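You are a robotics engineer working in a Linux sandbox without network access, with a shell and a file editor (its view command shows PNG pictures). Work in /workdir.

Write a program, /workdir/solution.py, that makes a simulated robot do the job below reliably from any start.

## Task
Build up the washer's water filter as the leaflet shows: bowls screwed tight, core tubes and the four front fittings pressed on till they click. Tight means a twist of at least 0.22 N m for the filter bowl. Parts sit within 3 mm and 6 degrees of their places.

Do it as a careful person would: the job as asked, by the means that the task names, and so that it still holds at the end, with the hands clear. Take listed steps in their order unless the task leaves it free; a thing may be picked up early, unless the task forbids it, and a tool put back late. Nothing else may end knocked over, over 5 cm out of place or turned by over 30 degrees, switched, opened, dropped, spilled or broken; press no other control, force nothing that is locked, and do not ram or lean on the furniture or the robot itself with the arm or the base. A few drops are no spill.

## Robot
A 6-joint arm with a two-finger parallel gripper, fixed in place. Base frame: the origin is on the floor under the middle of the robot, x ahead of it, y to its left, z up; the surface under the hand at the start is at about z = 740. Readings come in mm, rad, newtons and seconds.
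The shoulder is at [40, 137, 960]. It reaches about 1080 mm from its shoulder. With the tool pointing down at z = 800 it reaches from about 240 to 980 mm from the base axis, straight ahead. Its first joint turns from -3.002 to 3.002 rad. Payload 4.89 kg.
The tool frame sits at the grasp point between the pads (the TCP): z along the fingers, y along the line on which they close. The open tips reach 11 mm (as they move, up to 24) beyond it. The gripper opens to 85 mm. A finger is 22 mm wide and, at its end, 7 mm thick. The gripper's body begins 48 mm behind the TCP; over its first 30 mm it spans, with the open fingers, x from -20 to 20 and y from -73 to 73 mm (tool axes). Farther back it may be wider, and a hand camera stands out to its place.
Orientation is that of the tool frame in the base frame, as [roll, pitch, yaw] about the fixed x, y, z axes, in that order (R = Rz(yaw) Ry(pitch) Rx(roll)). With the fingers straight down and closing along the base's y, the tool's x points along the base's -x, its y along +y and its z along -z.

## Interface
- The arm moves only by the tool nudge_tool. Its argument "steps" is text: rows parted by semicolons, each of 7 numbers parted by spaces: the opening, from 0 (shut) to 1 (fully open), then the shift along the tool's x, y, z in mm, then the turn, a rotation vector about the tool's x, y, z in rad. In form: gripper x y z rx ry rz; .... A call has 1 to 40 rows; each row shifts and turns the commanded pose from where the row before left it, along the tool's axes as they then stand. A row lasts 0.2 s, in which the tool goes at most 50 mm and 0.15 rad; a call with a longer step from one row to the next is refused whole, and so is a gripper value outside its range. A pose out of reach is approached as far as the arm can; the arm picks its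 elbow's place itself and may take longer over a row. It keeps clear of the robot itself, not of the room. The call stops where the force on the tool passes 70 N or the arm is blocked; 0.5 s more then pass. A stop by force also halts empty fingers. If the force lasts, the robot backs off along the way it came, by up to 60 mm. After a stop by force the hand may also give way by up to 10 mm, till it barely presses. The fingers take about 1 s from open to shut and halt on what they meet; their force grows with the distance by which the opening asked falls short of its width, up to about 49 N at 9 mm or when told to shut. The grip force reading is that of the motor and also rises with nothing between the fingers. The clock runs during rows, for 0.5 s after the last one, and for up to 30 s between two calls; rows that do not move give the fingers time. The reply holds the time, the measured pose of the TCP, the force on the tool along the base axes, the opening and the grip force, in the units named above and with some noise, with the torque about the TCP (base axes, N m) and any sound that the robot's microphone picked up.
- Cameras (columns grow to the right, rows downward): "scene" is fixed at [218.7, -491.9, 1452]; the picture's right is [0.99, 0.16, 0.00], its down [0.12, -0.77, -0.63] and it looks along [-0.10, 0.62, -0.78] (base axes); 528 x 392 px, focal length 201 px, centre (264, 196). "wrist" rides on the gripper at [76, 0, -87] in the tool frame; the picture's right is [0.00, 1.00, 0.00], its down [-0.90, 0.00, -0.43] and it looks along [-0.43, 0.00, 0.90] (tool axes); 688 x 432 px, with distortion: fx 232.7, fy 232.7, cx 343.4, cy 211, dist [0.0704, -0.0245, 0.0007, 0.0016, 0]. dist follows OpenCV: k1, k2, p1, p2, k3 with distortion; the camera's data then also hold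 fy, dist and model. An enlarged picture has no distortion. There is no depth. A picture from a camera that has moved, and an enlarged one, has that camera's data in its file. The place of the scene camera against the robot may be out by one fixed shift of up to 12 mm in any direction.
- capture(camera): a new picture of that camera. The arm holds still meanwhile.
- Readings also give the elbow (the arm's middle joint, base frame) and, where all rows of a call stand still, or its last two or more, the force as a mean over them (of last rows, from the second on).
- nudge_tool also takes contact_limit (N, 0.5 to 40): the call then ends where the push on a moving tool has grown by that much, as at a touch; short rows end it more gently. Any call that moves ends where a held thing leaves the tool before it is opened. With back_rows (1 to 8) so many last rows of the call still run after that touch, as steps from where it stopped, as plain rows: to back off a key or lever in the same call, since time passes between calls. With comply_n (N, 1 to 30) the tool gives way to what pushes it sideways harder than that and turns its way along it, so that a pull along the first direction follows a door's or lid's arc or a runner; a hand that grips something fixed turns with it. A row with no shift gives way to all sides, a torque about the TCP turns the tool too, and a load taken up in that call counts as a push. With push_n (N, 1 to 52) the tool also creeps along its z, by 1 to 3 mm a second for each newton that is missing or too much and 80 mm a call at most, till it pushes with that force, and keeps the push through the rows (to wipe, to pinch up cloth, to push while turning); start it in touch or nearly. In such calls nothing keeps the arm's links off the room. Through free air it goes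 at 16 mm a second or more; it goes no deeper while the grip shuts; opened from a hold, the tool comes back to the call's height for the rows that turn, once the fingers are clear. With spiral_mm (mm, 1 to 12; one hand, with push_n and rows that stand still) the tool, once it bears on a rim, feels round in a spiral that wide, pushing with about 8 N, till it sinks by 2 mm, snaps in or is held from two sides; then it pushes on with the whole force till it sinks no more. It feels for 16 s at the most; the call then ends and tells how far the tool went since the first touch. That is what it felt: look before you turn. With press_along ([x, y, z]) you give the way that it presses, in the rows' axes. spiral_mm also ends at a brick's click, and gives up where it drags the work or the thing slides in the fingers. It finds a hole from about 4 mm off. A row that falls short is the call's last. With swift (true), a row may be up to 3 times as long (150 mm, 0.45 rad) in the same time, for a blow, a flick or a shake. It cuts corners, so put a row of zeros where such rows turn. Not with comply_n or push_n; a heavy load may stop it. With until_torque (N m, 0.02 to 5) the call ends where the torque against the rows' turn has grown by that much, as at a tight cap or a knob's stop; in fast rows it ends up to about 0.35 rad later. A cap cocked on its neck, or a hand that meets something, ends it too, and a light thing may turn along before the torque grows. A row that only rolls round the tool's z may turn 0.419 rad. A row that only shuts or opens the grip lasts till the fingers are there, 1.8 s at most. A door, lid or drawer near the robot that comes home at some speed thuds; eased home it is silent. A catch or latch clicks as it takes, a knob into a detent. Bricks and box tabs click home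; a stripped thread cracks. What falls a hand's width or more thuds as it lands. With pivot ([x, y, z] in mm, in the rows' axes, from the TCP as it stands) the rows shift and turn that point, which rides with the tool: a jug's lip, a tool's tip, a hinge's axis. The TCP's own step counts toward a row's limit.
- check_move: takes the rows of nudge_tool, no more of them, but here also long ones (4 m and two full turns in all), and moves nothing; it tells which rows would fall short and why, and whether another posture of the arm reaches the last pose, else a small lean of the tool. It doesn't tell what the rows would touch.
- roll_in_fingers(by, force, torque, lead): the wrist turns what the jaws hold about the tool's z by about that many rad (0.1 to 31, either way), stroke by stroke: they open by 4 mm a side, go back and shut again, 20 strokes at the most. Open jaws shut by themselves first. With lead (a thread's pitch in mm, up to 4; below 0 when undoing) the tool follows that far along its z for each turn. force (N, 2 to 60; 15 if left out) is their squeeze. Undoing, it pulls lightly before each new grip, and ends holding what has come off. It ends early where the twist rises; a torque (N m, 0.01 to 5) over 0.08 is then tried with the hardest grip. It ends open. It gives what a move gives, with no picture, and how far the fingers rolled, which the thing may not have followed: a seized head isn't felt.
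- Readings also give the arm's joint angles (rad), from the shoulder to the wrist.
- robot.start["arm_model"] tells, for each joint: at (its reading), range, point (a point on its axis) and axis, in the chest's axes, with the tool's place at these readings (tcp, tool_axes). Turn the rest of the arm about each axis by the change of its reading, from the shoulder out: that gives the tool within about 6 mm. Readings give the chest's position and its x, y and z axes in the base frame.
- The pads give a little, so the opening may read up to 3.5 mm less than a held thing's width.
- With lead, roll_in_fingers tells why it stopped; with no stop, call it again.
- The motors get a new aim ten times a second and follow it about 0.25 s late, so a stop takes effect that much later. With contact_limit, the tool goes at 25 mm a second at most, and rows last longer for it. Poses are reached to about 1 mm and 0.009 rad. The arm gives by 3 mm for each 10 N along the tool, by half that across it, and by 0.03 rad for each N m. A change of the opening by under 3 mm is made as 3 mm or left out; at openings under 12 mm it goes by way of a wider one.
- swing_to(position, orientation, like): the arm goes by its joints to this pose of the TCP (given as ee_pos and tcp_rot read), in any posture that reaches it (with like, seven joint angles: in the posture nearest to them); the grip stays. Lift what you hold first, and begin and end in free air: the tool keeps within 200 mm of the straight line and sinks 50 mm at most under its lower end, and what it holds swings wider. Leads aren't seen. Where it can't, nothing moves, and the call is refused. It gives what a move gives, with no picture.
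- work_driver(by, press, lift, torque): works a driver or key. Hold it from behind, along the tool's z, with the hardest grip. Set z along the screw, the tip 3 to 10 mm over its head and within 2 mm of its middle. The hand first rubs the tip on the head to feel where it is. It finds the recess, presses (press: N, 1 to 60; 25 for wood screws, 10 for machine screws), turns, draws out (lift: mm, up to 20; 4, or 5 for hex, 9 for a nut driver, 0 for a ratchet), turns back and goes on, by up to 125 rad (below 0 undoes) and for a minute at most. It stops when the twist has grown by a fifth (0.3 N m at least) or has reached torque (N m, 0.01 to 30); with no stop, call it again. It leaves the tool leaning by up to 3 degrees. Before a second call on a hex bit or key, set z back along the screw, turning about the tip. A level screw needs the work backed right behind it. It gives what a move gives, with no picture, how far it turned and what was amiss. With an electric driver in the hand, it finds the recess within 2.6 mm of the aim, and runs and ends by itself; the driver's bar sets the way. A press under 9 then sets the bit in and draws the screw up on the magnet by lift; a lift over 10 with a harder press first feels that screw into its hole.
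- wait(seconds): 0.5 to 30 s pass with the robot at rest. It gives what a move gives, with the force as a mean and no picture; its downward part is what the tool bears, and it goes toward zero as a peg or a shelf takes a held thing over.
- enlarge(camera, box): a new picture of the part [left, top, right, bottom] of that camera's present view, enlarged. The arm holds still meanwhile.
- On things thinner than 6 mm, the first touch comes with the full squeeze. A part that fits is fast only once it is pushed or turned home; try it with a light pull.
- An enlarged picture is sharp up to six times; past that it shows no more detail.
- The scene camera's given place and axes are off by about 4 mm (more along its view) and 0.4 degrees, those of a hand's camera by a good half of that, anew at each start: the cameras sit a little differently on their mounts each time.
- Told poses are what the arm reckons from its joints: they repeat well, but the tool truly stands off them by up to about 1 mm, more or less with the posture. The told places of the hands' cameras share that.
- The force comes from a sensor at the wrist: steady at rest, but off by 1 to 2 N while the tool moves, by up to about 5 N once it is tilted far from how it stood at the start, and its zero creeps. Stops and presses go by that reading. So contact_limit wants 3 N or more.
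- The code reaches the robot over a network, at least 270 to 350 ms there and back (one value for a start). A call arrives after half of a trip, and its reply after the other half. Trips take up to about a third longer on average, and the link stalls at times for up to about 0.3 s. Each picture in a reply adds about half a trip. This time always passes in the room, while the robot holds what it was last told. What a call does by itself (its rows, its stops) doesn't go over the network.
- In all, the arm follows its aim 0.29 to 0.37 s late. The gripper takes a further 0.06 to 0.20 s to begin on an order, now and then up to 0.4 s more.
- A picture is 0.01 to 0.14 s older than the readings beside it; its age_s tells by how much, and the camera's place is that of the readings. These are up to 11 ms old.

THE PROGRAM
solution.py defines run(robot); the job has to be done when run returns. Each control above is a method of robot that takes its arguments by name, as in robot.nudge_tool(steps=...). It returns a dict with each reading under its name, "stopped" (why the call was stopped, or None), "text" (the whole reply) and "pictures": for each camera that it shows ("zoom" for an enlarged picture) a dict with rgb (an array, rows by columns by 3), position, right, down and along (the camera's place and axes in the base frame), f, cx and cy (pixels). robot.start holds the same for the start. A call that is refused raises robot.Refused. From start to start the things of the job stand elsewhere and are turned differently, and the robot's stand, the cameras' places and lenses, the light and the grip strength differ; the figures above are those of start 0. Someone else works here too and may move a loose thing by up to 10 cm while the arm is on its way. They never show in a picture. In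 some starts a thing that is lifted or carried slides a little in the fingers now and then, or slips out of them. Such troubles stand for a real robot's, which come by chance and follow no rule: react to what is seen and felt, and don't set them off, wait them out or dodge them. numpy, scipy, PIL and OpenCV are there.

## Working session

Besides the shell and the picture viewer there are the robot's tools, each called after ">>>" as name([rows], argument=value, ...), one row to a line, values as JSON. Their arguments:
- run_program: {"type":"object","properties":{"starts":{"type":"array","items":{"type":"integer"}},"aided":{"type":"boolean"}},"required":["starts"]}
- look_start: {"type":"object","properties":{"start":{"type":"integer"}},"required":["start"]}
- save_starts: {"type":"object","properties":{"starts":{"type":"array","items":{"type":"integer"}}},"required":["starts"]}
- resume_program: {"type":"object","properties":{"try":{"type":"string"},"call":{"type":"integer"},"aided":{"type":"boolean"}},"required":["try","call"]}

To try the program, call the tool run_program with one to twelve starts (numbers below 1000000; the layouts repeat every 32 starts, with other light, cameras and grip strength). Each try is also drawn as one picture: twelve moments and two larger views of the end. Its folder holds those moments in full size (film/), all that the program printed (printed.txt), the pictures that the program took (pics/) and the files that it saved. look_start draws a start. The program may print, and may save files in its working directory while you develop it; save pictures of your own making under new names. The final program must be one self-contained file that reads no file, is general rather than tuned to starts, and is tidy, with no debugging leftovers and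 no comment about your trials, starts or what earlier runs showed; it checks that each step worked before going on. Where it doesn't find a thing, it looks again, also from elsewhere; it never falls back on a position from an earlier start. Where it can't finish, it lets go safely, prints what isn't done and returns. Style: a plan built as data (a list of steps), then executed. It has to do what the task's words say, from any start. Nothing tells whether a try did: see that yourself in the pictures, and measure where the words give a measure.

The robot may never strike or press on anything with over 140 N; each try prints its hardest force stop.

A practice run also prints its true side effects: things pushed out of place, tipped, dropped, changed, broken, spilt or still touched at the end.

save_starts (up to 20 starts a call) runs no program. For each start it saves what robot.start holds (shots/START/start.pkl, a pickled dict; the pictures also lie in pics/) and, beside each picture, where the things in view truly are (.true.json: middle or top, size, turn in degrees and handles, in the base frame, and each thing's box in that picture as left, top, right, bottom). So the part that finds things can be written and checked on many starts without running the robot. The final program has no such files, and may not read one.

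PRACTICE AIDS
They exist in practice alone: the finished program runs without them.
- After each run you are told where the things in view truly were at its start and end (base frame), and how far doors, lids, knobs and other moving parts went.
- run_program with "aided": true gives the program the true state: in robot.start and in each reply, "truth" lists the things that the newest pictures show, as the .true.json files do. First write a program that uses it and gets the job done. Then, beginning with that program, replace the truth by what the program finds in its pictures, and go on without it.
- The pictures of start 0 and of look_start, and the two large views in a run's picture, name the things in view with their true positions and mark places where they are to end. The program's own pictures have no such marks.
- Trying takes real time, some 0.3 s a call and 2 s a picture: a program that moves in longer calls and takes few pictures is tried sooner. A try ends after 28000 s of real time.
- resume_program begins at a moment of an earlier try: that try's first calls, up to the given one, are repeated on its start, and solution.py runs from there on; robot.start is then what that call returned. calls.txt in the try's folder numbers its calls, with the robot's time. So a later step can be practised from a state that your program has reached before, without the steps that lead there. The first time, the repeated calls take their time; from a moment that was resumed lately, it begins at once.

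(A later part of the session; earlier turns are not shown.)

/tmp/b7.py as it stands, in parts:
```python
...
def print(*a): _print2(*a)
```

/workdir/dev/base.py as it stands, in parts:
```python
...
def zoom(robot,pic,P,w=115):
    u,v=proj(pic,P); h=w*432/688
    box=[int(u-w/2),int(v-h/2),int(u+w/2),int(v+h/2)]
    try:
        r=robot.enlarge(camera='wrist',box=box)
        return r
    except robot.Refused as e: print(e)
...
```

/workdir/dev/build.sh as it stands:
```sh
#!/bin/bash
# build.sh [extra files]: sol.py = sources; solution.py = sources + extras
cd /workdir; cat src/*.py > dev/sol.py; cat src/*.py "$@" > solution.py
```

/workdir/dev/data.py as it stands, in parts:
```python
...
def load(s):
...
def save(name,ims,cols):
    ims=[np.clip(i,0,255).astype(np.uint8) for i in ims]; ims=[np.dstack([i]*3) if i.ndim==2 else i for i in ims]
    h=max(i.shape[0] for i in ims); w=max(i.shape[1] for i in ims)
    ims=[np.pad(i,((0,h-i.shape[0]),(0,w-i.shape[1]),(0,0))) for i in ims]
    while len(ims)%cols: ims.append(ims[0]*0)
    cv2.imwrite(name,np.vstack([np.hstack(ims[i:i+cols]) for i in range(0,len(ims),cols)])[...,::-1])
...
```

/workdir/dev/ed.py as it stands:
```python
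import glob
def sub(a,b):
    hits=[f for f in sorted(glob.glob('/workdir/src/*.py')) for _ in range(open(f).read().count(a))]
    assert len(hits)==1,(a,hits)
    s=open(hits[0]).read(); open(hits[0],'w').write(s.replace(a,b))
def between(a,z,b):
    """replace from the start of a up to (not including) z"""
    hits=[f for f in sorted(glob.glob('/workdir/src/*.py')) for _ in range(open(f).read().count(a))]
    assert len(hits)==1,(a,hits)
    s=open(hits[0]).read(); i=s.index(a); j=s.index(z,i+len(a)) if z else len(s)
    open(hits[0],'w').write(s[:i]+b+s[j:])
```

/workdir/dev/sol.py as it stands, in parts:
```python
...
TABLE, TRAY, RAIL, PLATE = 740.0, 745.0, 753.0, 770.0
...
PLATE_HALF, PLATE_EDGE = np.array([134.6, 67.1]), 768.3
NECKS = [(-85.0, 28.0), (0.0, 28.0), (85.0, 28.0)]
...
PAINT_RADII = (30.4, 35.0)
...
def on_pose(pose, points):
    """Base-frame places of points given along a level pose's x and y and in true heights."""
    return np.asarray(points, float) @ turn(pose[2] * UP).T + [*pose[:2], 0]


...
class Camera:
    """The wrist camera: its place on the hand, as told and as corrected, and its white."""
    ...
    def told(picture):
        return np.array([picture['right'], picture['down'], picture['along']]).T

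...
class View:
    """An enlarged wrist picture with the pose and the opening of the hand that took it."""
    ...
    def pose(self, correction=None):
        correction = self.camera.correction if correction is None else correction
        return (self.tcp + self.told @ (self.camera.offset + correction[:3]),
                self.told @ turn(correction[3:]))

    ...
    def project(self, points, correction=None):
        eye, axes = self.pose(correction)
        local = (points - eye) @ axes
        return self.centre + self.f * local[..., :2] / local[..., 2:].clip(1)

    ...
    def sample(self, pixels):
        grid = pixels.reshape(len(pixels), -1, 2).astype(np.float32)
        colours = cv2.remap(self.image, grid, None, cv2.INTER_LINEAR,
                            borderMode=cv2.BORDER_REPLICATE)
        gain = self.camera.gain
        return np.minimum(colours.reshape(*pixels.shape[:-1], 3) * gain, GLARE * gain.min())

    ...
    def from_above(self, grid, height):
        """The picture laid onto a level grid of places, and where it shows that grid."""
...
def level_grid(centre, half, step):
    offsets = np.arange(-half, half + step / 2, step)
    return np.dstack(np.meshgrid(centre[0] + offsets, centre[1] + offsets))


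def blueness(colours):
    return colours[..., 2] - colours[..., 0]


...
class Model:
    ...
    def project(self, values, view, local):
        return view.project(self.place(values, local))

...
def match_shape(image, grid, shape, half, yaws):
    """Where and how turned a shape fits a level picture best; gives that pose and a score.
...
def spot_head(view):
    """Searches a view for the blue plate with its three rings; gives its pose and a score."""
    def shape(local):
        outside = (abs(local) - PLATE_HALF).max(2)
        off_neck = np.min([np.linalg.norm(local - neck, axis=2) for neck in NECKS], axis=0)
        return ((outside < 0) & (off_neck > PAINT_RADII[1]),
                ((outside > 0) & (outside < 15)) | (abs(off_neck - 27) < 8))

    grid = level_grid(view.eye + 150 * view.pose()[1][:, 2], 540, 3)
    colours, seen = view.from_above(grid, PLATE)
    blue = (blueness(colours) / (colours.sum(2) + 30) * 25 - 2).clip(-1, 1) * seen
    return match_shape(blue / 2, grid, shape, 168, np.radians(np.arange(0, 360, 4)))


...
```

>>> run_program(starts=[2004,2005,2006,2007,2008,2009,2010,2011,2012,2013,2014,2015])

```text
start 2004: the program ran to its end; ended at 1616 s after 714 calls; force stops 0; side effects: none; picture: runs/048_start2004/film.png
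truly, at the start (base frame, mm): filter head middle [588.0, 329.0, 763.0], turned -31.0 degrees; seal ring middle [268.0, 552.0, 755.0], turned -45.0 degrees; sediment cartridge middle [544.0, 587.0, 780.0], turned -45.0 degrees; cartridge cap middle [371.0, 654.0, 752.0], turned -45.0 degrees; seal ring middle [329.0, 491.0, 755.0], turned -45.0 degrees; carbon cartridge middle [424.0, 707.0, 780.0], turned -45.0 degrees; cartridge cap middle [431.0, 594.0, 752.0], turned -45.0 degrees; seal ring middle [389.0, 431.0, 755.0], turned -45.0 degrees; resin cartridge middle [484.0, 647.0, 780.0], turned -45.0 degrees; cartridge cap middle [491.0, 534.0, 752.0], turned -45.0 degrees; core tube middle [321.0, 604.0, 784.0], turned -45.0 degrees; filter bowl middle [845.0, 265.0, 793.0], turned -45.0 degrees; core tube middle [382.0, 544.0, 784.0], turned -45.0 degrees; filter bowl middle [905.0, 205.0, 793.0], turned -45.0 degrees; core tube middle [442.0, 484.0, 784.0], turned -45.0 degrees; filter bowl middle [965.0, 145.0, 793.0], turned -45.0 degrees
truly, at the end (base frame, mm): filter head middle [586.0, 327.0, 763.0], turned -32.0 degrees; seal ring middle [672.0, 306.0, 772.0], turned -37.0 degrees; sediment cartridge middle [528.0, 395.0, 805.0], turned -29.0 degrees; cartridge cap middle [672.0, 306.0, 847.0], turned -41.0 degrees; seal ring middle [600.0, 350.0, 772.0], turned -38.0 degrees; carbon cartridge middle [600.0, 350.0, 805.0], turned -35.0 degrees; cartridge cap middle [601.0, 351.0, 847.0], turned -35.0 degrees; resin cartridge middle [672.0, 306.0, 805.0], turned -35.0 degrees; cartridge cap middle [528.0, 396.0, 847.0], turned -29.0 degrees; filter bowl middle [529.0, 395.0, 822.0], turned 3.0 degrees; filter bowl middle [601.0, 350.0, 822.0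], turned -1.0 degrees; filter bowl middle [673.0, 306.0, 822.0], turned 3.0 degrees; inlet hose tail middle [478.0, 343.0, 796.0], turned 13.0 degrees; outlet hose tail middle [648.0, 237.0, 796.0], turned 14.0 degrees; pressure gauge middle [534.0, 308.0, 790.0], turned -176.0 degrees; shut-off wheel middle [592.0, 272.0, 789.0], turned 7.0 degrees
outlet hose tail at +100 mm along the head: the arm was stopped: out of reach
the filter is built up

start 2005: the program ran to its end; ended at 29 s after 11 calls; force stops 0; side effects: none; picture: runs/048_start2005/film.png
truly, at the start (base frame, mm): filter head middle [596.0, 262.0, 763.0], turned -107.0 degrees; seal ring middle [304.0, 516.0, 755.0], turned -45.0 degrees; sediment cartridge middle [580.0, 552.0, 780.0], turned -45.0 degrees; cartridge cap middle [407.0, 619.0, 752.0], turned -45.0 degrees; seal ring middle [364.0, 456.0, 755.0], turned -45.0 degrees; carbon cartridge middle [460.0, 672.0, 780.0], turned -45.0 degrees; cartridge cap middle [467.0, 559.0, 752.0], turned -45.0 degrees; seal ring middle [424.0, 396.0, 755.0], turned -45.0 degrees; resin cartridge middle [520.0, 612.0, 780.0], turned -45.0 degrees; cartridge cap middle [527.0, 499.0, 752.0], turned -45.0 degrees; core tube middle [357.0, 569.0, 784.0], turned -45.0 degrees; filter bowl middle [880.0, 230.0, 793.0], turned -45.0 degrees; core tube middle [417.0, 509.0, 784.0], turned -45.0 degrees; filter bowl middle [940.0, 170.0, 793.0], turned -45.0 degrees; core tube middle [477.0, 449.0, 784.0], turned -45.0 degrees; filter bowl middle [1001.0, 110.0, 793.0], turned -45.0 degrees
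truly, at the end (base frame, mm): filter head middle [596.0, 262.0, 763.0], turned -107.0 degrees; seal ring middle [304.0, 516.0, 755.0], turned -45.0 degrees; sediment cartridge middle [580.0, 552.0, 780.0], turned -45.0 degrees; cartridge cap middle [407.0, 619.0, 752.0], turned -45.0 degrees; seal ring middle [364.0, 456.0, 755.0], turned -45.0 degrees; carbon cartridge middle [460.0, 672.0, 780.0], turned -45.0 degrees; cartridge cap middle [467.0, 559.0, 752.0], turned -45.0 degrees; seal ring middle [424.0, 396.0, 755.0], turned -45.0 degrees; resin cartridge middle [520.0, 612.0, 780.0], turned -45.0 degrees; cartridge cap middle [527.0, 499.0, 752.0], turned -45.0 degrees; core tube middle [357.0, 569.0, 784.0], turned -45.0 degrees; filter bowl middle [880.0, 230.0, 793.0], turned -45.0 degrees; core tube middle [417.0, 509.0, 784.0], turned -45.0 degrees; filter bowl middle [940.0, 170.0, 793.0], turned -45.0 degrees; core tube middle [477.0, 449.0, 784.0], turned -45.0 degrees; filter bowl middle [1001.0, 110.0, 793.0], turned -45.0 degrees
the filter head was not found
not done: seal ring at -85 mm along the head; seal ring at +0 mm along the head; seal ring at +85 mm along the head; core tube at -85 mm along the head; core tube at +0 mm along the head; core tube at +85 mm along the head; sediment cartridge at -85 mm along the head; carbon cartridge at +0 mm along the head; resin cartridge at +85 mm along the head; cartridge cap at -85 mm along the head; cartridge cap at +0 mm along the head; cartridge cap at +85 mm along the head; filter bowl at -85 mm along the head; filter bowl at +0 mm along the head; filter bowl at +85 mm along the head; pressure gauge at -34 mm along the head; shut-off wheel at +34 mm along the head; inlet hose tail at -100 mm along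 the head; outlet hose tail at +100 mm along the head

start 2006: the program ran to its end; ended at 1590 s after 698 calls; force stops 0; side effects: none; picture: runs/048_start2006/film.png
truly, at the start (base frame, mm): filter head middle [732.0, 339.0, 763.0], turned -43.0 degrees; seal ring middle [374.0, 516.0, 755.0], turned -45.0 degrees; sediment cartridge middle [651.0, 552.0, 780.0], turned -45.0 degrees; cartridge cap middle [477.0, 619.0, 752.0], turned -45.0 degrees; seal ring middle [435.0, 456.0, 755.0], turned -45.0 degrees; carbon cartridge middle [530.0, 672.0, 780.0], turned -45.0 degrees; cartridge cap middle [537.0, 559.0, 752.0], turned -45.0 degrees; seal ring middle [495.0, 396.0, 755.0], turned -45.0 degrees; resin cartridge middle [590.0, 612.0, 780.0], turned -45.0 degrees; cartridge cap middle [598.0, 499.0, 752.0], turned -45.0 degrees; core tube middle [428.0, 569.0, 784.0], turned -45.0 degrees; filter bowl middle [951.0, 230.0, 793.0], turned -45.0 degrees; core tube middle [488.0, 509.0, 784.0], turned -45.0 degrees; filter bowl middle [1011.0, 170.0, 793.0], turned -45.0 degrees; core tube middle [548.0, 449.0, 784.0], turned -45.0 degrees; filter bowl middle [1071.0, 110.0, 793.0], turned -45.0 degrees
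truly, at the end (base frame, mm): filter head middle [729.0, 335.0, 763.0], turned -44.0 degrees; seal ring middle [810.0, 295.0, 772.0], turned -51.0 degrees; sediment cartridge middle [688.0, 413.0, 805.0], turned -40.0 degrees; cartridge cap middle [811.0, 296.0, 847.0], turned -47.0 degrees; seal ring middle [749.0, 356.0, 772.0], turned -40.0 degrees; carbon cartridge middle [749.0, 355.0, 805.0], turned -46.0 degrees; cartridge cap middle [749.0, 355.0, 847.0], turned -41.0 degrees; resin cartridge middle [811.0, 296.0, 805.0], turned -41.0 degrees; cartridge cap middle [687.0, 413.0, 847.0], turned -29.0 degrees; filter bowl middle [687.0, 414.0, 822.0], turned -10.0 degrees; filter bowl middle [749.0, 355.0, 822.0], turned -7.0 degrees; filter bowl middle [810.0, 296.0, 822.0], turned -9.0 degrees; inlet hose tail middle [627.0, 373.0, 796.0], turned 5.0 degrees; outlet hose tail middle [772.0, 234.0, 796.0], turned 6.0 degrees; pressure gauge middle [675.0, 327.0, 790.0], turned 33.0 degrees; shut-off wheel middle [724.0, 280.0, 789.0], turned 1.0 degrees
the filter is built up

start 2007: the program ran to its end; ended at 1512 s after 651 calls; force stops 0; side effects: none; picture: runs/048_start2007/film.png
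truly, at the start (base frame, mm): filter head middle [647.0, 359.0, 763.0], turned -128.0 degrees; seal ring middle [339.0, 552.0, 755.0], turned -45.0 degrees; sediment cartridge middle [615.0, 587.0, 780.0], turned -45.0 degrees; cartridge cap middle [442.0, 654.0, 752.0], turned -45.0 degrees; seal ring middle [399.0, 491.0, 755.0], turned -45.0 degrees; carbon cartridge middle [495.0, 707.0, 780.0], turned -45.0 degrees; cartridge cap middle [502.0, 594.0, 752.0], turned -45.0 degrees; seal ring middle [459.0, 431.0, 755.0], turned -45.0 degrees; resin cartridge middle [555.0, 647.0, 780.0], turned -45.0 degrees; cartridge cap middle [562.0, 534.0, 752.0], turned -45.0 degrees; core tube middle [392.0, 604.0, 784.0], turned -45.0 degrees; filter bowl middle [916.0, 265.0, 793.0], turned -45.0 degrees; core tube middle [452.0, 544.0, 784.0], turned -45.0 degrees; filter bowl middle [976.0, 205.0, 793.0], turned -45.0 degrees; core tube middle [513.0, 484.0, 784.0], turned -45.0 degrees; filter bowl middle [1036.0, 145.0, 793.0], turned -45.0 degrees
truly, at the end (base frame, mm): filter head middle [647.0, 358.0, 763.0], turned -128.0 degrees; seal ring middle [617.0, 275.0, 772.0], turned -129.0 degrees; sediment cartridge middle [722.0, 409.0, 805.0], turned -125.0 degrees; cartridge cap middle [617.0, 274.0, 847.0], turned -131.0 degrees; carbon cartridge middle [669.0, 342.0, 805.0], turned -131.0 degrees; cartridge cap middle [669.0, 341.0, 847.0], turned -125.0 degrees; resin cartridge middle [617.0, 275.0, 805.0], turned -125.0 degrees; cartridge cap middle [722.0, 408.0, 847.0], turned -118.0 degrees; filter bowl middle [721.0, 408.0, 822.0], turned -91.0 degrees; filter bowl middle [669.0, 341.0, 822.0], turned -92.0 degrees; filter bowl middle [616.0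, 274.0, 822.0], turned -62.0 degrees; inlet hose tail middle [675.0, 464.0, 796.0], turned -83.0 degrees; outlet hose tail middle [551.0, 306.0, 796.0], turned -77.0 degrees; pressure gauge middle [634.0, 412.0, 790.0], turned -76.0 degrees; shut-off wheel middle [592.0, 358.0, 789.0], turned -89.0 degrees; filter leaflet middle [867.0, 528.0, 873.0], turned -45.0 degrees
the filter is built up

start 2008: the program ran to its end; ended at 1557 s after 703 calls; force stops 0; side effects: none; picture: runs/048_start2008/film.png
truly, at the start (base frame, mm): filter head middle [646.0, 235.0, 763.0], turned -37.0 degrees; seal ring middle [339.0, 481.0, 755.0], turned -45.0 degrees; sediment cartridge middle [615.0, 516.0, 780.0], turned -45.0 degrees; cartridge cap middle [442.0, 584.0, 752.0], turned -45.0 degrees; seal ring middle [399.0, 421.0, 755.0], turned -45.0 degrees; carbon cartridge middle [495.0, 637.0, 780.0], turned -45.0 degrees; cartridge cap middle [502.0, 523.0, 752.0], turned -45.0 degrees; seal ring middle [459.0, 361.0, 755.0], turned -45.0 degrees; resin cartridge middle [555.0, 577.0, 780.0], turned -45.0 degrees; cartridge cap middle [562.0, 463.0, 752.0], turned -45.0 degrees; core tube middle [392.0, 534.0, 784.0], turned -45.0 degrees; filter bowl middle [916.0, 195.0, 793.0], turned -45.0 degrees; core tube middle [452.0, 474.0, 784.0], turned -45.0 degrees; filter bowl middle [976.0, 135.0, 793.0], turned -45.0 degrees; core tube middle [512.0, 414.0, 784.0], turned -45.0 degrees; filter bowl middle [1036.0, 75.0, 793.0], turned -45.0 degrees
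truly, at the end (base frame, mm): filter head middle [644.0, 235.0, 763.0], turned -39.0 degrees; seal ring middle [727.0, 203.0, 772.0], turned -43.0 degrees; sediment cartridge middle [596.0, 310.0, 805.0], turned -36.0 degrees; cartridge cap middle [727.0, 202.0, 847.0], turned -41.0 degrees; seal ring middle [661.0, 255.0, 772.0], turned -34.0 degrees; carbon cartridge middle [661.0, 256.0, 805.0], turned -42.0 degrees; cartridge cap middle [662.0, 256.0, 847.0], turned -30.0 degrees; resin cartridge middle [727.0, 202.0, 805.0], turned -36.0 degrees; cartridge cap middle [596.0, 310.0, 847.0], turned -25.0 degrees; filter bowl middle [596.0, 310.0, 822.0], turned -6.0 degrees; filter bowl middle [662.0, 256.0, 822.0], turned -4.0 degrees; filter bowl middle [727.0, 202.0, 822.0], turned 0.0 degrees; inlet hose tail middle [539.0, 265.0, 796.0], turned 7.0 degrees; outlet hose tail middle [694.0, 138.0, 796.0], turned 10.0 degrees; pressure gauge middle [590.0, 223.0, 790.0], turned -22.0 degrees; shut-off wheel middle [643.0, 180.0, 789.0], turned 6.0 degrees
inlet hose tail at -100 mm along the head: not home yet
the filter is built up

start 2009: the program ran to its end; ended at 1568 s after 693 calls; force stops 0; side effects: none; picture: runs/048_start2009/film.png
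truly, at the start (base frame, mm): filter head middle [643.0, 372.0, 763.0], turned 175.0 degrees; seal ring middle [339.0, 622.0, 755.0], turned -45.0 degrees; sediment cartridge middle [615.0, 658.0, 780.0], turned -45.0 degrees; cartridge cap middle [442.0, 725.0, 752.0], turned -45.0 degrees; seal ring middle [399.0, 562.0, 755.0], turned -45.0 degrees; carbon cartridge middle [495.0, 778.0, 780.0], turned -45.0 degrees; cartridge cap middle [502.0, 665.0, 752.0], turned -45.0 degrees; seal ring middle [459.0, 502.0, 755.0], turned -45.0 degrees; resin cartridge middle [555.0, 718.0, 780.0], turned -45.0 degrees; cartridge cap middle [562.0, 605.0, 752.0], turned -45.0 degrees; core tube middle [392.0, 675.0, 784.0], turned -45.0 degrees; filter bowl middle [916.0, 336.0, 793.0], turned -45.0 degrees; core tube middle [452.0, 615.0, 784.0], turned -45.0 degrees; filter bowl middle [976.0, 276.0, 793.0], turned -45.0 degrees; core tube middle [513.0, 555.0, 784.0], turned -45.0 degrees; filter bowl middle [1036.0, 216.0, 793.0], turned -45.0 degrees
truly, at the end (base frame, mm): filter head middle [641.0, 370.0, 763.0], turned 175.0 degrees; seal ring middle [554.0, 348.0, 772.0], turned 172.0 degrees; sediment cartridge middle [724.0, 335.0, 805.0], turned 179.0 degrees; cartridge cap middle [554.0, 348.0, 847.0], turned 166.0 degrees; carbon cartridge middle [638.0, 342.0, 805.0], turned 172.0 degrees; cartridge cap middle [639.0, 342.0, 847.0], turned 162.0 degrees; resin cartridge middle [554.0, 349.0, 805.0], turned 172.0 degrees; cartridge cap middle [724.0, 335.0, 847.0], turned -172.0 degrees; filter bowl middle [724.0, 335.0, 822.0], turned -159.0 degrees; filter bowl middle [639.0, 342.0, 822.0], turned -155.0 degrees; filter bowl middle [554.0, 349.0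, 822.0], turned -155.0 degrees; inlet hose tail middle [745.0, 404.0, 796.0], turned -143.0 degrees; outlet hose tail middle [545.0, 421.0, 796.0], turned -140.0 degrees; pressure gauge middle [679.0, 410.0, 790.0], turned -5.0 degrees; shut-off wheel middle [611.0, 415.0, 789.0], turned -146.0 degrees; filter leaflet middle [867.0, 599.0, 873.0], turned -45.0 degrees
the filter is built up

start 2010: the program ran to its end; ended at 1565 s after 695 calls; force stops 0; side effects: none; picture: runs/048_start2010/film.png
truly, at the start (base frame, mm): filter head middle [692.0, 364.0, 763.0], turned 51.0 degrees; seal ring middle [374.0, 587.0, 755.0], turned -45.0 degrees; sediment cartridge middle [651.0, 622.0, 780.0], turned -45.0 degrees; cartridge cap middle [477.0, 689.0, 752.0], turned -45.0 degrees; seal ring middle [435.0, 527.0, 755.0], turned -45.0 degrees; carbon cartridge middle [530.0, 742.0, 780.0], turned -45.0 degrees; cartridge cap middle [537.0, 629.0, 752.0], turned -45.0 degrees; seal ring middle [495.0, 467.0, 755.0], turned -45.0 degrees; resin cartridge middle [590.0, 682.0, 780.0], turned -45.0 degrees; cartridge cap middle [598.0, 569.0, 752.0], turned -45.0 degrees; core tube middle [428.0, 640.0, 784.0], turned -45.0 degrees; filter bowl middle [951.0, 301.0, 793.0], turned -45.0 degrees; core tube middle [488.0, 580.0, 784.0], turned -45.0 degrees; filter bowl middle [1011.0, 240.0, 793.0], turned -45.0 degrees; core tube middle [548.0, 520.0, 784.0], turned -45.0 degrees; filter bowl middle [1071.0, 180.0, 793.0], turned -45.0 degrees
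truly, at the end (base frame, mm): filter head middle [691.0, 365.0, 763.0], turned 51.0 degrees; seal ring middle [722.0, 449.0, 772.0], turned 43.0 degrees; sediment cartridge middle [615.0, 316.0, 805.0], turned 54.0 degrees; cartridge cap middle [722.0, 448.0, 847.0], turned 48.0 degrees; seal ring middle [669.0, 382.0, 772.0], turned 46.0 degrees; carbon cartridge middle [669.0, 383.0, 805.0], turned 48.0 degrees; cartridge cap middle [669.0, 382.0, 847.0], turned 54.0 degrees; resin cartridge middle [722.0, 449.0, 805.0], turned 54.0 degrees; cartridge cap middle [616.0, 317.0, 847.0], turned 60.0 degrees; filter bowl middle [615.0, 316.0, 822.0], turned 81.0 degrees; filter bowl middle [669.0, 382.0, 822.0], turned 86.0 degrees; filter bowl middle [722.0, 448.0, 822.0], turned 91.0 degrees; inlet hose tail middle [661.0, 260.0, 796.0], turned 96.0 degrees; outlet hose tail middle [787.0, 415.0, 796.0], turned 96.0 degrees; pressure gauge middle [703.0, 311.0, 790.0], turned -97.0 degrees; shut-off wheel middle [745.0, 364.0, 789.0], turned 90.0 degrees
the filter is built up

start 2011: the program ran to its end; ended at 1532 s after 659 calls; force stops 0; side effects: none; picture: runs/048_start2011/film.png
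truly, at the start (base frame, mm): filter head middle [624.0, 342.0, 763.0], turned 41.0 degrees; seal ring middle [304.0, 587.0, 755.0], turned -45.0 degrees; sediment cartridge middle [580.0, 622.0, 780.0], turned -45.0 degrees; cartridge cap middle [406.0, 690.0, 752.0], turned -45.0 degrees; seal ring middle [364.0, 527.0, 755.0], turned -45.0 degrees; carbon cartridge middle [459.0, 743.0, 780.0], turned -45.0 degrees; cartridge cap middle [466.0, 630.0, 752.0], turned -45.0 degrees; seal ring middle [424.0, 467.0, 755.0], turned -45.0 degrees; resin cartridge middle [519.0, 683.0, 780.0], turned -45.0 degrees; cartridge cap middle [527.0, 569.0, 752.0], turned -45.0 degrees; core tube middle [357.0, 640.0, 784.0], turned -45.0 degrees; filter bowl middle [880.0, 301.0, 793.0], turned -45.0 degrees; core tube middle [417.0, 580.0, 784.0], turned -45.0 degrees; filter bowl middle [940.0, 241.0, 793.0], turned -45.0 degrees; core tube middle [477.0, 520.0, 784.0], turned -45.0 degrees; filter bowl middle [1000.0, 181.0, 793.0], turned -45.0 degrees
truly, at the end (base frame, mm): filter head middle [623.0, 343.0, 763.0], turned 40.0 degrees; seal ring middle [670.0, 419.0, 772.0], turned 37.0 degrees; sediment cartridge middle [540.0, 310.0, 805.0], turned 44.0 degrees; cartridge cap middle [670.0, 419.0, 847.0], turned 31.0 degrees; seal ring middle [604.0, 364.0, 772.0], turned 36.0 degrees; carbon cartridge middle [604.0, 365.0, 805.0], turned 37.0 degrees; cartridge cap middle [605.0, 364.0, 847.0], turned 37.0 degrees; resin cartridge middle [670.0, 419.0, 805.0], turned 37.0 degrees; cartridge cap middle [540.0, 310.0, 847.0], turned 45.0 degrees; filter bowl middle [540.0, 310.0, 822.0], turned 69.0 degrees; filter bowl middle [605.0, 364.0, 822.0], turned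 70.0 degrees; filter bowl middle [670.0, 419.0, 822.0], turned 74.0 degrees; inlet hose tail middle [574.0, 246.0, 796.0], turned 85.0 degrees; outlet hose tail middle [727.0, 374.0, 796.0], turned 85.0 degrees; pressure gauge middle [625.0, 288.0, 790.0], turned -29.0 degrees; shut-off wheel middle [677.0, 332.0, 789.0], turned 79.0 degrees
outlet hose tail at +100 mm along the head: not home yet
the filter is built up

start 2012: the program ran to its end; ended at 1624 s after 710 calls; force stops 0; side effects: none; picture: runs/048_start2012/film.png
truly, at the start (base frame, mm): filter head middle [724.0, 261.0, 763.0], turned 49.0 degrees; seal ring middle [410.0, 552.0, 755.0], turned -45.0 degrees; sediment cartridge middle [686.0, 587.0, 780.0], turned -45.0 degrees; cartridge cap middle [513.0, 654.0, 752.0], turned -45.0 degrees; seal ring middle [470.0, 491.0, 755.0], turned -45.0 degrees; carbon cartridge middle [566.0, 707.0, 780.0], turned -45.0 degrees; cartridge cap middle [573.0, 594.0, 752.0], turned -45.0 degrees; seal ring middle [530.0, 431.0, 755.0], turned -45.0 degrees; resin cartridge middle [626.0, 647.0, 780.0], turned -45.0 degrees; cartridge cap middle [633.0, 534.0, 752.0], turned -45.0 degrees; core tube middle [463.0, 604.0, 784.0], turned -45.0 degrees; filter bowl middle [986.0, 265.0, 793.0], turned -45.0 degrees; core tube middle [523.0, 544.0, 784.0], turned -45.0 degrees; filter bowl middle [1047.0, 205.0, 793.0], turned -45.0 degrees; core tube middle [583.0, 484.0, 784.0], turned -45.0 degrees; filter bowl middle [1107.0, 145.0, 793.0], turned -45.0 degrees
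truly, at the end (base frame, mm): filter head middle [723.0, 261.0, 763.0], turned 49.0 degrees; seal ring middle [758.0, 342.0, 772.0], turned 42.0 degrees; sediment cartridge middle [646.0, 215.0, 805.0], turned 52.0 degrees; cartridge cap middle [758.0, 343.0, 847.0], turned 46.0 degrees; carbon cartridge middle [702.0, 279.0, 805.0], turned 46.0 degrees; cartridge cap middle [702.0, 280.0, 847.0], turned 52.0 degrees; resin cartridge middle [758.0, 343.0, 805.0], turned 52.0 degrees; cartridge cap middle [646.0, 215.0, 847.0], turned 58.0 degrees; filter bowl middle [646.0, 215.0, 822.0], turned 76.0 degrees; filter bowl middle [702.0, 279.0, 822.0], turned 80.0 degrees; filter bowl middle [758.0, 343.0, 822.0], turned 82.0 degrees; inlet hose tail middle [689.0, 157.0, 796.0], turned 94.0 degrees; outlet hose tail middle [821.0, 307.0, 796.0], turned 97.0 degrees; pressure gauge middle [733.0, 207.0, 790.0], turned -13.0 degrees; shut-off wheel middle [778.0, 258.0, 789.0], turned 87.0 degrees; filter leaflet middle [938.0, 528.0, 873.0], turned -45.0 degrees
inlet hose tail at -100 mm along the head: not home yet
the filter is built up

start 2013: the program ran to its end; ended at 1540 s after 708 calls; force stops 0; side effects: none; picture: runs/048_start2013/film.png
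truly, at the start (base frame, mm): filter head middle [693.0, 301.0, 763.0], turned -113.0 degrees; seal ring middle [339.0, 552.0, 755.0], turned -45.0 degrees; sediment cartridge middle [615.0, 587.0, 780.0], turned -45.0 degrees; cartridge cap middle [442.0, 654.0, 752.0], turned -45.0 degrees; seal ring middle [399.0, 491.0, 755.0], turned -45.0 degrees; carbon cartridge middle [495.0, 707.0, 780.0], turned -45.0 degrees; cartridge cap middle [502.0, 594.0, 752.0], turned -45.0 degrees; seal ring middle [459.0, 431.0, 755.0], turned -45.0 degrees; resin cartridge middle [555.0, 647.0, 780.0], turned -45.0 degrees; cartridge cap middle [562.0, 534.0, 752.0], turned -45.0 degrees; core tube middle [392.0, 604.0, 784.0], turned -45.0 degrees; filter bowl middle [916.0, 265.0, 793.0], turned -45.0 degrees; core tube middle [452.0, 544.0, 784.0], turned -45.0 degrees; filter bowl middle [976.0, 205.0, 793.0], turned -45.0 degrees; core tube middle [513.0, 484.0, 784.0], turned -45.0 degrees; filter bowl middle [1036.0, 145.0, 793.0], turned -45.0 degrees
truly, at the end (base frame, mm): filter head middle [693.0, 301.0, 763.0], turned -113.0 degrees; seal ring middle [686.0, 212.0, 772.0], turned -117.0 degrees; sediment cartridge middle [751.0, 368.0, 805.0], turned -109.0 degrees; cartridge cap middle [686.0, 212.0, 847.0], turned -116.0 degrees; carbon cartridge middle [718.0, 290.0, 805.0], turned -116.0 degrees; cartridge cap middle [719.0, 291.0, 847.0], turned -110.0 degrees; seal ring middle [751.0, 369.0, 772.0], turned -105.0 degrees; resin cartridge middle [686.0, 211.0, 805.0], turned -110.0 degrees; cartridge cap middle [751.0, 369.0, 847.0], turned -103.0 degrees; filter bowl middle [751.0, 369.0, 822.0], turned -86.0 degrees; filter bowl middle [718.0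, 290.0, 822.0], turned -83.0 degrees; filter bowl middle [686.0, 212.0, 822.0], turned -74.0 degrees; inlet hose tail middle [691.0, 410.0, 796.0], turned -68.0 degrees; outlet hose tail middle [614.0, 225.0, 796.0], turned -66.0 degrees; pressure gauge middle [666.0, 349.0, 790.0], turned -138.0 degrees; shut-off wheel middle [640.0, 286.0, 789.0], turned -74.0 degrees
inlet hose tail at -100 mm along the head: not home yet
outlet hose tail at +100 mm along the head: not home yet
the filter is built up

start 2014: the program ran to its end; ended at 1520 s after 697 calls; force stops 0; side effects: none; picture: runs/048_start2014/film.png
truly, at the start (base frame, mm): filter head middle [764.0, 242.0, 763.0], turned -130.0 degrees; seal ring middle [410.0, 481.0, 755.0], turned -45.0 degrees; sediment cartridge middle [686.0, 516.0, 780.0], turned -45.0 degrees; cartridge cap middle [513.0, 583.0, 752.0], turned -45.0 degrees; seal ring middle [470.0, 421.0, 755.0], turned -45.0 degrees; carbon cartridge middle [566.0, 636.0, 780.0], turned -45.0 degrees; cartridge cap middle [573.0, 523.0, 752.0], turned -45.0 degrees; seal ring middle [530.0, 361.0, 755.0], turned -45.0 degrees; resin cartridge middle [626.0, 576.0, 780.0], turned -45.0 degrees; cartridge cap middle [633.0, 463.0, 752.0], turned -45.0 degrees; core tube middle [463.0, 534.0, 784.0], turned -45.0 degrees; filter bowl middle [986.0, 194.0, 793.0], turned -45.0 degrees; core tube middle [523.0, 474.0, 784.0], turned -45.0 degrees; filter bowl middle [1047.0, 134.0, 793.0], turned -45.0 degrees; core tube middle [583.0, 414.0, 784.0], turned -45.0 degrees; filter bowl middle [1107.0, 74.0, 793.0], turned -45.0 degrees
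truly, at the end (base frame, mm): filter head middle [763.0, 242.0, 763.0], turned -130.0 degrees; seal ring middle [729.0, 160.0, 772.0], turned -127.0 degrees; sediment cartridge middle [840.0, 290.0, 805.0], turned -97.0 degrees; cartridge cap middle [730.0, 160.0, 847.0], turned -127.0 degrees; carbon cartridge middle [784.0, 225.0, 805.0], turned -127.0 degrees; cartridge cap middle [839.0, 289.0, 847.0], turned -120.0 degrees; resin cartridge middle [730.0, 160.0, 805.0], turned -120.0 degrees; cartridge cap middle [784.0, 225.0, 847.0], turned -115.0 degrees; filter bowl middle [839.0, 289.0, 822.0], turned -101.0 degrees; filter bowl middle [785.0, 224.0, 822.0], turned -91.0 degrees; filter bowl middle [730.0, 159.0, 822.0], turned -81.0 degrees; inlet hose tail middle [795.0, 346.0, 796.0], turned -80.0 degrees; outlet hose tail middle [666.0, 193.0, 796.0], turned -79.0 degrees; pressure gauge middle [752.0, 296.0, 790.0], turned -148.0 degrees; shut-off wheel middle [709.0, 244.0, 789.0], turned -85.0 degrees; filter leaflet middle [938.0, 457.0, 873.0], turned -45.0 degrees
the filter is built up

start 2015: the program ran to its end; ended at 1831 s after 795 calls; force stops 0; side effects: none; picture: runs/048_start2015/film.png
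truly, at the start (base frame, mm): filter head middle [634.0, 366.0, 763.0], turned 170.0 degrees; seal ring middle [304.0, 587.0, 755.0], turned -45.0 degrees; sediment cartridge middle [580.0, 622.0, 780.0], turned -45.0 degrees; seal ring middle [364.0, 527.0, 755.0], turned -45.0 degrees; carbon cartridge middle [460.0, 742.0, 780.0], turned -45.0 degrees; cartridge cap middle [467.0, 629.0, 752.0], turned -45.0 degrees; seal ring middle [424.0, 467.0, 755.0], turned -45.0 degrees; resin cartridge middle [520.0, 682.0, 780.0], turned -45.0 degrees; cartridge cap middle [527.0, 569.0, 752.0], turned -45.0 degrees; core tube middle [357.0, 640.0, 784.0], turned -45.0 degrees; filter bowl middle [880.0, 301.0, 793.0], turned -45.0 degrees; core tube middle [417.0, 580.0, 784.0], turned -45.0 degrees; filter bowl middle [940.0, 240.0, 793.0], turned -45.0 degrees; core tube middle [477.0, 520.0, 784.0], turned -45.0 degrees; filter bowl middle [1001.0, 180.0, 793.0], turned -45.0 degrees; inlet hose tail middle [749.0, 148.0, 767.0], turned -45.0 degrees
truly, at the end (base frame, mm): filter head middle [630.0, 361.0, 763.0], turned 169.0 degrees; seal ring middle [541.0, 351.0, 772.0], turned 159.0 degrees; sediment cartridge middle [708.0, 317.0, 805.0], turned 172.0 degrees; cartridge cap middle [541.0, 350.0, 847.0], turned 159.0 degrees; carbon cartridge middle [625.0, 334.0, 805.0], turned 166.0 degrees; cartridge cap middle [625.0, 334.0, 847.0], turned 154.0 degrees; resin cartridge middle [541.0, 351.0, 805.0], turned 166.0 degrees; cartridge cap middle [708.0, 317.0, 847.0], turned 173.0 degrees; filter bowl middle [708.0, 317.0, 822.0], turned -160.0 degrees; filter bowl middle [625.0, 334.0, 822.0], turned -162.0 degrees; filter bowl middle [541.0, 350.0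, 822.0], turned -156.0 degrees; inlet hose tail middle [737.0, 383.0, 796.0], turned -146.0 degrees; outlet hose tail middle [541.0, 423.0, 796.0], turned -147.0 degrees; pressure gauge middle [672.0, 396.0, 790.0], turned -160.0 degrees; shut-off wheel middle [605.0, 410.0, 789.0], turned -152.0 degrees; filter leaflet middle [832.0, 563.0, 873.0], turned -45.0 degrees
seal ring at +0 mm along the head: the seal ring sits askew in the fingers
outlet hose tail at +100 mm along the head: not home yet
the filter is built up
```

```bash
cd /workdir; ls runs/048_start2005/pics; cat runs/048_start2005/calls.txt; python - <<'EOF'
import sys,glob; sys.path.insert(0,'dev')
from data import *
fs=sorted(glob.glob('runs/048_start2005/pics/*zoom.png'))
save('/tmp/v.png',[cv2.imread(f)[...,::-1] for f in fs[:4]],2)
EOF
```

```text
000_scene.json
000_scene.png
000_wrist.json
000_wrist.png
002_zoom.json
002_zoom.png
005_zoom.json
005_zoom.png
008_zoom.json
008_zoom.png
011_zoom.json
011_zoom.png
014_zoom.json
014_zoom.png
1 2.7 s nudge_tool
2 3.0 s enlarge
3 6.7 s nudge_tool
4 7.0 s enlarge
5 11.8 s nudge_tool
6 12.1 s enlarge
7 18.1 s nudge_tool
8 18.5 s enlarge
9 25.5 s nudge_tool
10 25.8 s enlarge
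11 28.4 s nudge_tool
```

View /tmp/v.png

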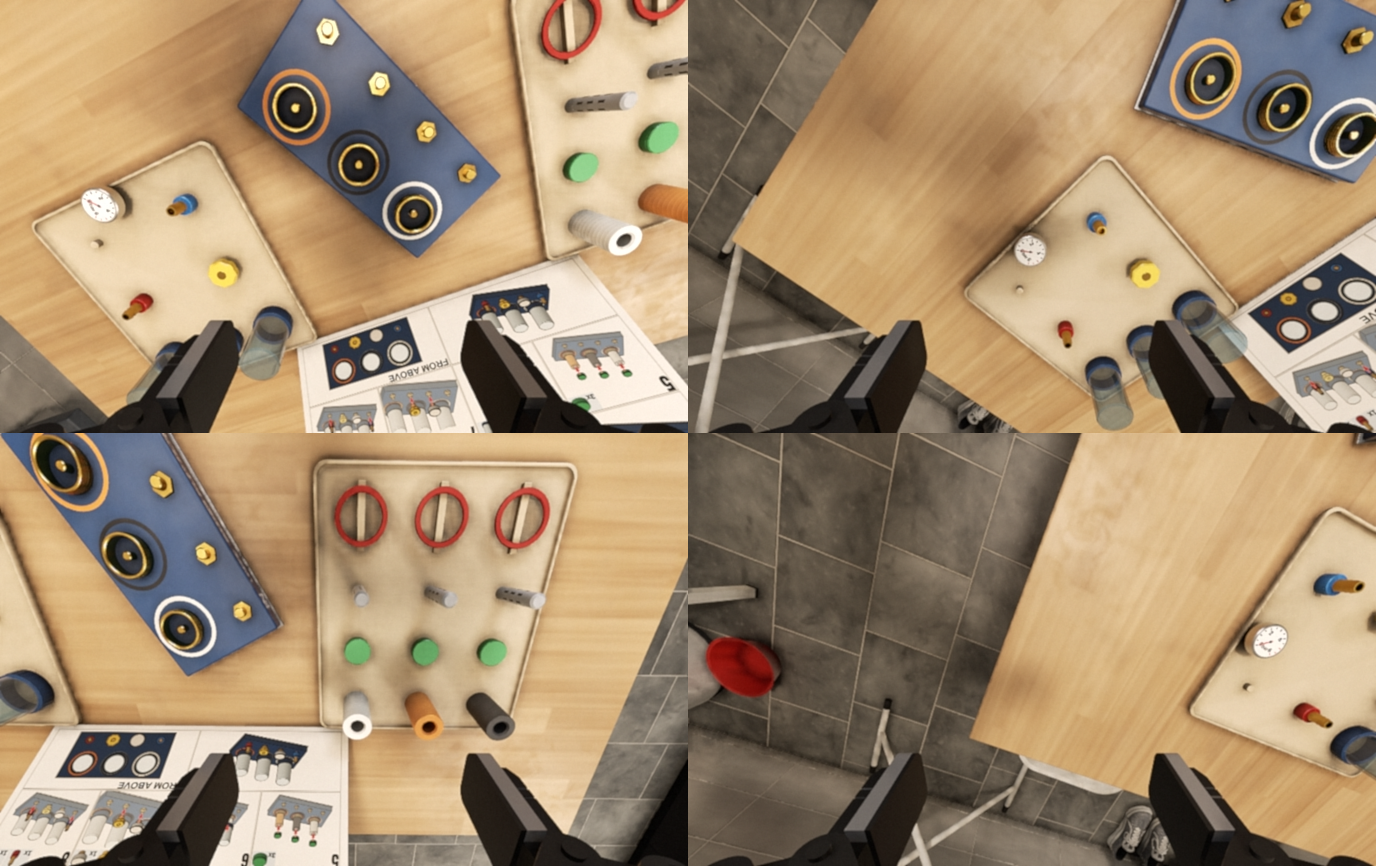

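```bash
cd /workdir; cat runs/048_start2005/pics/002_zoom.json | head -c 700; echo; cat > /tmp/t_spot.py <<'EOF'
import sys,glob,json; sys.path.insert(0,'/workdir/dev')
from data import *
def first_view(d,k=0):
    """the k-th enlarged picture of a run, with the pose taken from its camera data"""
    j0=json.load(open(d+'/pics/000_wrist.json')); f=sorted(glob.glob(d+'/pics/*_zoom.png'))[k]
    cam=Camera(pickle.load(open('/workdir/shots/0/start.pkl','rb')))
    p=json.load(open(f[:-3]+'json')); p['rgb']=cv2.imread(f)[...,::-1]
    tcp=np.array(p['position'])-cam.told(p)@cam.offset
    v=View(cam,p,{'ee_pos':tcp,'opening':85}); v.raw=p['rgb']; return v
if __name__=='__main__':
  for d in sorted(glob.glob('/workdir/runs/048_*')+glob.glob('/workdir/runs/036_*')):
    v=first_view(d); pose,score=spot_head(v)
    pts=on_pose(pose,[(x,-20+y,PLATE) for x in(-120,-42,42,120) for y in (0,5,10)]); c=v.sample(v.project(pts)); m=np.median(c,0)
    print(d[-9:],pose[:2],round(np.degrees(pose[2])),round(float(score),2),'plate',m.round(),round(float((m[2]-m[0])/(m.sum()+30)),3),'image',np.median(v.image.reshape(-1,3),0).round(),flush=True)
EOF
python /tmp/t_spot.py
```

```text
{"position": [588.9, 223.4, 1137.7], "right": [-0.3879, 0.9217, 0.0017], "down": [0.8323, 0.3494, 0.4305], "along": [0.3962, 0.1684, -0.9026], "f": 308.9, "cx": 346.0, "cy": 270.2, "age_s": 0.099}
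start1000 [696.27 308.18] 208 0.62 plate [ 70.  88. 115.] 0.146 image [190. 156. 113.]
start1001 [738.56 325.47] 204 0.7 plate [ 86. 117. 160.] 0.188 image [222. 200. 157.]
start1002 [698.74 302.88] 216 0.7 plate [ 66.  84. 118.] 0.173 image [181. 157. 125.]
start1003 [665.59 342.38] 256 0.68 plate [ 94. 116. 151.] 0.146 image [215. 186. 139.]
start1004 [714.89 176.82] 4 0.62 plate [100. 122. 160.] 0.145 image [206. 179. 143.]
start1005 [734.29 330.18] 196 0.68 plate [ 73.  96. 132.] 0.177 image [191. 165. 124.]
start1006 [591.22 368.69] 44 0.69 plate [ 81.  95. 125.] 0.132 image [166. 130.  93.]
start1007 [678.28 334.43] 52 0.6 plate [ 57.  92. 142.] 0.264 image [148. 155. 137.]
start1008 [731.91 177.65] 36 0.69 plate [ 75.  94. 131.] 0.172 image [173. 150. 122.]
start1009 [699.3  284.18] 204 0.71 plate [ 65.  76. 109.] 0.159 image [192. 152. 119.]
start1010 [629.5  359.75] 212 0.69 plate [104. 125. 156.] 0.126 image [205. 174. 131.]
start1011 [698.76 213.34] 240 0.71 plate [ 71.  90. 129.] 0.184 image [170. 143. 115.]
start2004 [589.16 329.67] 328 0.71 plate [ 83. 106. 143.] 0.166 image [184. 165. 132.]
start2005 [594.33 260.66] 252 0.36 plate [ 96. 101. 122.] 0.074 image [210. 171. 124.]
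start2006 [733.25 336.06] 316 0.66 plate [ 81. 105. 149.] 0.186 image [206. 176. 139.]
start2007 [651.78 360.64] 232 0.69 plate [ 96. 121. 160.] 0.156 image [189. 167. 135.]
start2008 [647.89 236.45] 324 0.73 plate [101. 126. 172.] 0.167 image [220. 197. 168.]
start2009 [643.23 370.12] 176 0.73 plate [110. 139. 182.] 0.156 image [215. 192. 153.]
start2010 [692.57 365.81] 52 0.67 plate [ 76. 105. 149.] 0.202 image [205. 181. 138.]
start2011 [621.7  344.18] 40 0.72 plate [ 83. 103. 143.] 0.167 image [188. 152. 115.]
start2012 [726.01 263.32] 48 0.69 plate [ 72.  97. 144.] 0.21 image [187. 164. 131.]
start2013 [693.95 303.17] 248 0.73 plate [ 74.  88. 120.] 0.147 image [180. 147. 112.]
start2014 [765.38 245.56] 232 0.66 plate [ 78. 103. 151.] 0.201 image [199. 171. 138.]
start2015 [633.01 370.09] 172 0.69 plate [101. 135. 181.] 0.178 image [199. 183. 151.]
```

```bash
cd /workdir; cat > /tmp/t_spot2.py <<'EOF'
import sys; sys.path.insert(0,'/tmp')
from t_spot import *
def shape(local):
    outside = (abs(local) - PLATE_HALF).max(2)
    off_neck = np.min([np.linalg.norm(local - neck, axis=2) for neck in NECKS], axis=0)
    return ((outside < 0) & (off_neck > PAINT_RADII[1]),((outside > 0) & (outside < 15)) | (abs(off_neck - 27) < 8))
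def spot2(view):
    grid = level_grid(view.eye + 150 * view.pose()[1][:, 2], 540, 3)
    colours, seen = view.from_above(grid, PLATE)
    tint = blueness(np.log(colours + 10))
    warm, cold = np.percentile(tint[seen], (25, 99))
    blue = (((tint - warm) / (cold - warm) - 0.6) / 0.2).clip(-1,1) * seen
    return match_shape(blue / 2, grid, shape, 168, np.radians(np.arange(0, 360, 4))),warm,cold
for d in sorted(glob.glob('/workdir/runs/048_*')+glob.glob('/workdir/runs/036_*')):
    for k in range(5 if d.endswith('2005') else 1):
        v=first_view(d,k); out=[]
        for g in ((1,1,1),(1.15,1,.8),(.8,1,1.2)):
            v.camera.gain=np.array(g,np.float32); (pose,score),w,c=spot2(v); out.append(f'{pose[0]:.0f} {pose[1]:.0f} {np.degrees(pose[2]):.0f} s={score:.2f} ({w:.2f},{c:.2f})')
        print(d[-4:],k,' | '.join(out),flush=True)
EOF
python /tmp/t_spot2.py
```

```text
1000 0 696 308 208 s=0.67 (-0.52,0.49) | 696 308 208 s=0.65 (-0.77,0.17) | 696 308 208 s=0.68 (-0.14,0.85)
1001 0 739 325 204 s=0.68 (-0.36,0.63) | 739 325 204 s=0.65 (-0.48,0.30) | 739 325 204 s=0.70 (0.01,0.99)
1002 0 699 303 216 s=0.69 (-0.38,0.58) | 699 303 216 s=0.68 (-0.66,0.25) | 699 303 216 s=0.69 (0.00,0.94)
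1003 0 663 342 256 s=0.67 (-0.45,0.46) | 666 342 256 s=0.66 (-0.59,0.13) | 663 342 256 s=0.69 (-0.06,0.83)
1004 0 715 177 4 s=0.70 (-0.38,0.45) | 715 177 4 s=0.65 (-0.56,0.13) | 715 177 4 s=0.70 (-0.00,0.82)
1005 0 734 330 196 s=0.66 (-0.44,0.59) | 734 330 196 s=0.66 (-0.69,0.27) | 734 330 196 s=0.67 (-0.06,0.96)
1006 0 591 369 44 s=0.69 (-0.59,0.52) | 594 369 44 s=0.67 (-0.91,0.20) | 591 369 44 s=0.70 (-0.22,0.86)
1007 0 678 334 52 s=0.66 (-0.12,0.90) | 678 334 52 s=0.66 (-0.45,0.58) | 678 334 52 s=0.67 (0.26,1.25)
1008 0 732 178 36 s=0.67 (-0.39,0.58) | 732 178 36 s=0.67 (-0.70,0.26) | 732 178 36 s=0.68 (-0.02,0.94)
1009 0 699 284 204 s=0.71 (-0.48,0.55) | 699 284 204 s=0.70 (-0.72,0.22) | 699 284 204 s=0.72 (-0.10,0.90)
1010 0 629 360 212 s=0.72 (-0.48,0.45) | 629 360 212 s=0.71 (-0.66,0.12) | 629 360 212 s=0.74 (-0.10,0.82)
1011 0 699 213 240 s=0.70 (-0.42,0.64) | 699 213 240 s=0.69 (-0.74,0.31) | 699 213 240 s=0.71 (-0.04,1.00)
2004 0 589 330 328 s=0.69 (-0.38,0.55) | 589 330 328 s=0.68 (-0.65,0.23) | 589 330 328 s=0.71 (-0.00,0.91)
2005 0 594 261 252 s=0.66 (-0.56,0.34) | 594 261 252 s=0.65 (-0.72,0.02) | 594 261 252 s=0.68 (-0.18,0.68)
2005 1 594 263 252 s=0.38 (-0.57,0.34) | 594 263 252 s=0.38 (-0.78,0.02) | 594 263 252 s=0.40 (-0.19,0.69)
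2005 2 598 259 252 s=0.51 (-0.49,0.37) | 598 259 252 s=0.50 (-0.67,0.04) | 598 259 252 s=0.52 (-0.11,0.73)
2005 3 841 -319 44 s=0.25 (-0.47,-0.13) | 895 47 228 s=0.33 (-0.63,-0.31) | 844 -316 48 s=0.27 (-0.09,0.22)
2005 4 696 609 20 s=0.34 (-0.45,-0.01) | 699 609 20 s=0.37 (-0.65,-0.17) | 279 771 224 s=0.27 (-0.07,0.36)
2006 0 733 336 316 s=0.66 (-0.42,0.56) | 733 339 316 s=0.64 (-0.61,0.23) | 733 336 316 s=0.67 (-0.04,0.92)
2007 0 652 361 232 s=0.69 (-0.36,0.50) | 652 361 232 s=0.68 (-0.62,0.17) | 649 361 232 s=0.70 (0.02,0.86)
2008 0 648 236 324 s=0.72 (-0.31,0.54) | 648 236 324 s=0.70 (-0.45,0.21) | 648 236 324 s=0.69 (0.01,0.89)
2009 0 643 370 176 s=0.71 (-0.38,0.53) | 643 370 176 s=0.69 (-0.52,0.20) | 643 370 176 s=0.68 (0.00,0.88)
2010 0 693 366 52 s=0.67 (-0.41,0.62) | 693 366 52 s=0.66 (-0.60,0.29) | 693 366 52 s=0.67 (-0.03,0.98)
2011 0 622 344 40 s=0.68 (-0.52,0.52) | 622 344 40 s=0.67 (-0.77,0.20) | 622 344 40 s=0.69 (-0.14,0.89)
2012 0 726 263 48 s=0.69 (-0.37,0.65) | 726 263 48 s=0.68 (-0.64,0.32) | 726 263 48 s=0.70 (0.00,1.01)
2013 0 694 303 248 s=0.71 (-0.51,0.50) | 694 303 248 s=0.70 (-0.81,0.18) | 694 303 248 s=0.72 (-0.13,0.86)
2014 0 765 246 232 s=0.65 (-0.40,0.66) | 765 246 232 s=0.64 (-0.62,0.33) | 765 246 232 s=0.66 (-0.02,1.02)
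2015 0 633 370 172 s=0.68 (-0.31,0.57) | 633 370 172 s=0.68 (-0.52,0.24) | 633 370 172 s=0.67 (0.07,0.92)
```

>>> save_starts(starts=[3000,3001,3002,3003,3004,3005,3006,3007,3008,3009,3010,3011,3012,3013,3014,3015,3016,3017,3018,3019])

```text
shots/3000: start.pkl, pics/000_scene.true.json, pics/000_wrist.true.json
shots/3001: start.pkl, pics/000_scene.true.json, pics/000_wrist.true.json
shots/3002: start.pkl, pics/000_scene.true.json, pics/000_wrist.true.json
shots/3003: start.pkl, pics/000_scene.true.json, pics/000_wrist.true.json
shots/3004: start.pkl, pics/000_scene.true.json, pics/000_wrist.true.json
shots/3005: start.pkl, pics/000_scene.true.json, pics/000_wrist.true.json
shots/3006: start.pkl, pics/000_scene.true.json, pics/000_wrist.true.json
shots/3007: start.pkl, pics/000_scene.true.json, pics/000_wrist.true.json
shots/3008: start.pkl, pics/000_scene.true.json, pics/000_wrist.true.json
shots/3009: start.pkl, pics/000_scene.true.json, pics/000_wrist.true.json
shots/3010: start.pkl, pics/000_scene.true.json, pics/000_wrist.true.json
shots/3011: start.pkl, pics/000_scene.true.json, pics/000_wrist.true.json
shots/3012: start.pkl, pics/000_scene.true.json, pics/000_wrist.true.json
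shots/3013: start.pkl, pics/000_scene.true.json, pics/000_wrist.true.json
shots/3014: start.pkl, pics/000_scene.true.json, pics/000_wrist.true.json
shots/3015: start.pkl, pics/000_scene.true.json, pics/000_wrist.true.json
shots/3016: start.pkl, pics/000_scene.true.json, pics/000_wrist.true.json
shots/3017: start.pkl, pics/000_scene.true.json, pics/000_wrist.true.json
shots/3018: start.pkl, pics/000_scene.true.json, pics/000_wrist.true.json
shots/3019: start.pkl, pics/000_scene.true.json, pics/000_wrist.true.json
```

```bash
cd /workdir/dev; python - <<'EOF'
from ed import *
sub('''    blue = (blueness(colours) / (colours.sum(2) + 30) * 25 - 2).clip(-1, 1) * seen
''','''    tint = blueness(np.log(colours + 10))
    warm, cold = np.percentile(tint[seen], (25, 99))
    blue = (5 * (tint - warm) / (cold - warm) - 3).clip(-1, 1) * seen
''')
sub('''    """Searches a view for the blue plate with its three rings; gives its pose and a score."""
''','''    """Searches a view for the blue plate with its three rings; gives its pose and a score.

    Blue is judged against the rest of the view, whatever the colour of the light."""
''')
EOF
./build.sh; cd ..; python - <<'EOF'
import sys,glob; sys.path.insert(0,'dev')
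from data import *
save('/tmp/v.png',[cv2.resize(cv2.imread(f'shots/{s}/pics/000_wrist.png')[...,::-1],(258,162),interpolation=cv2.INTER_AREA) for s in range(3000,3020)],5)
EOF
```

```text
(no output)
```

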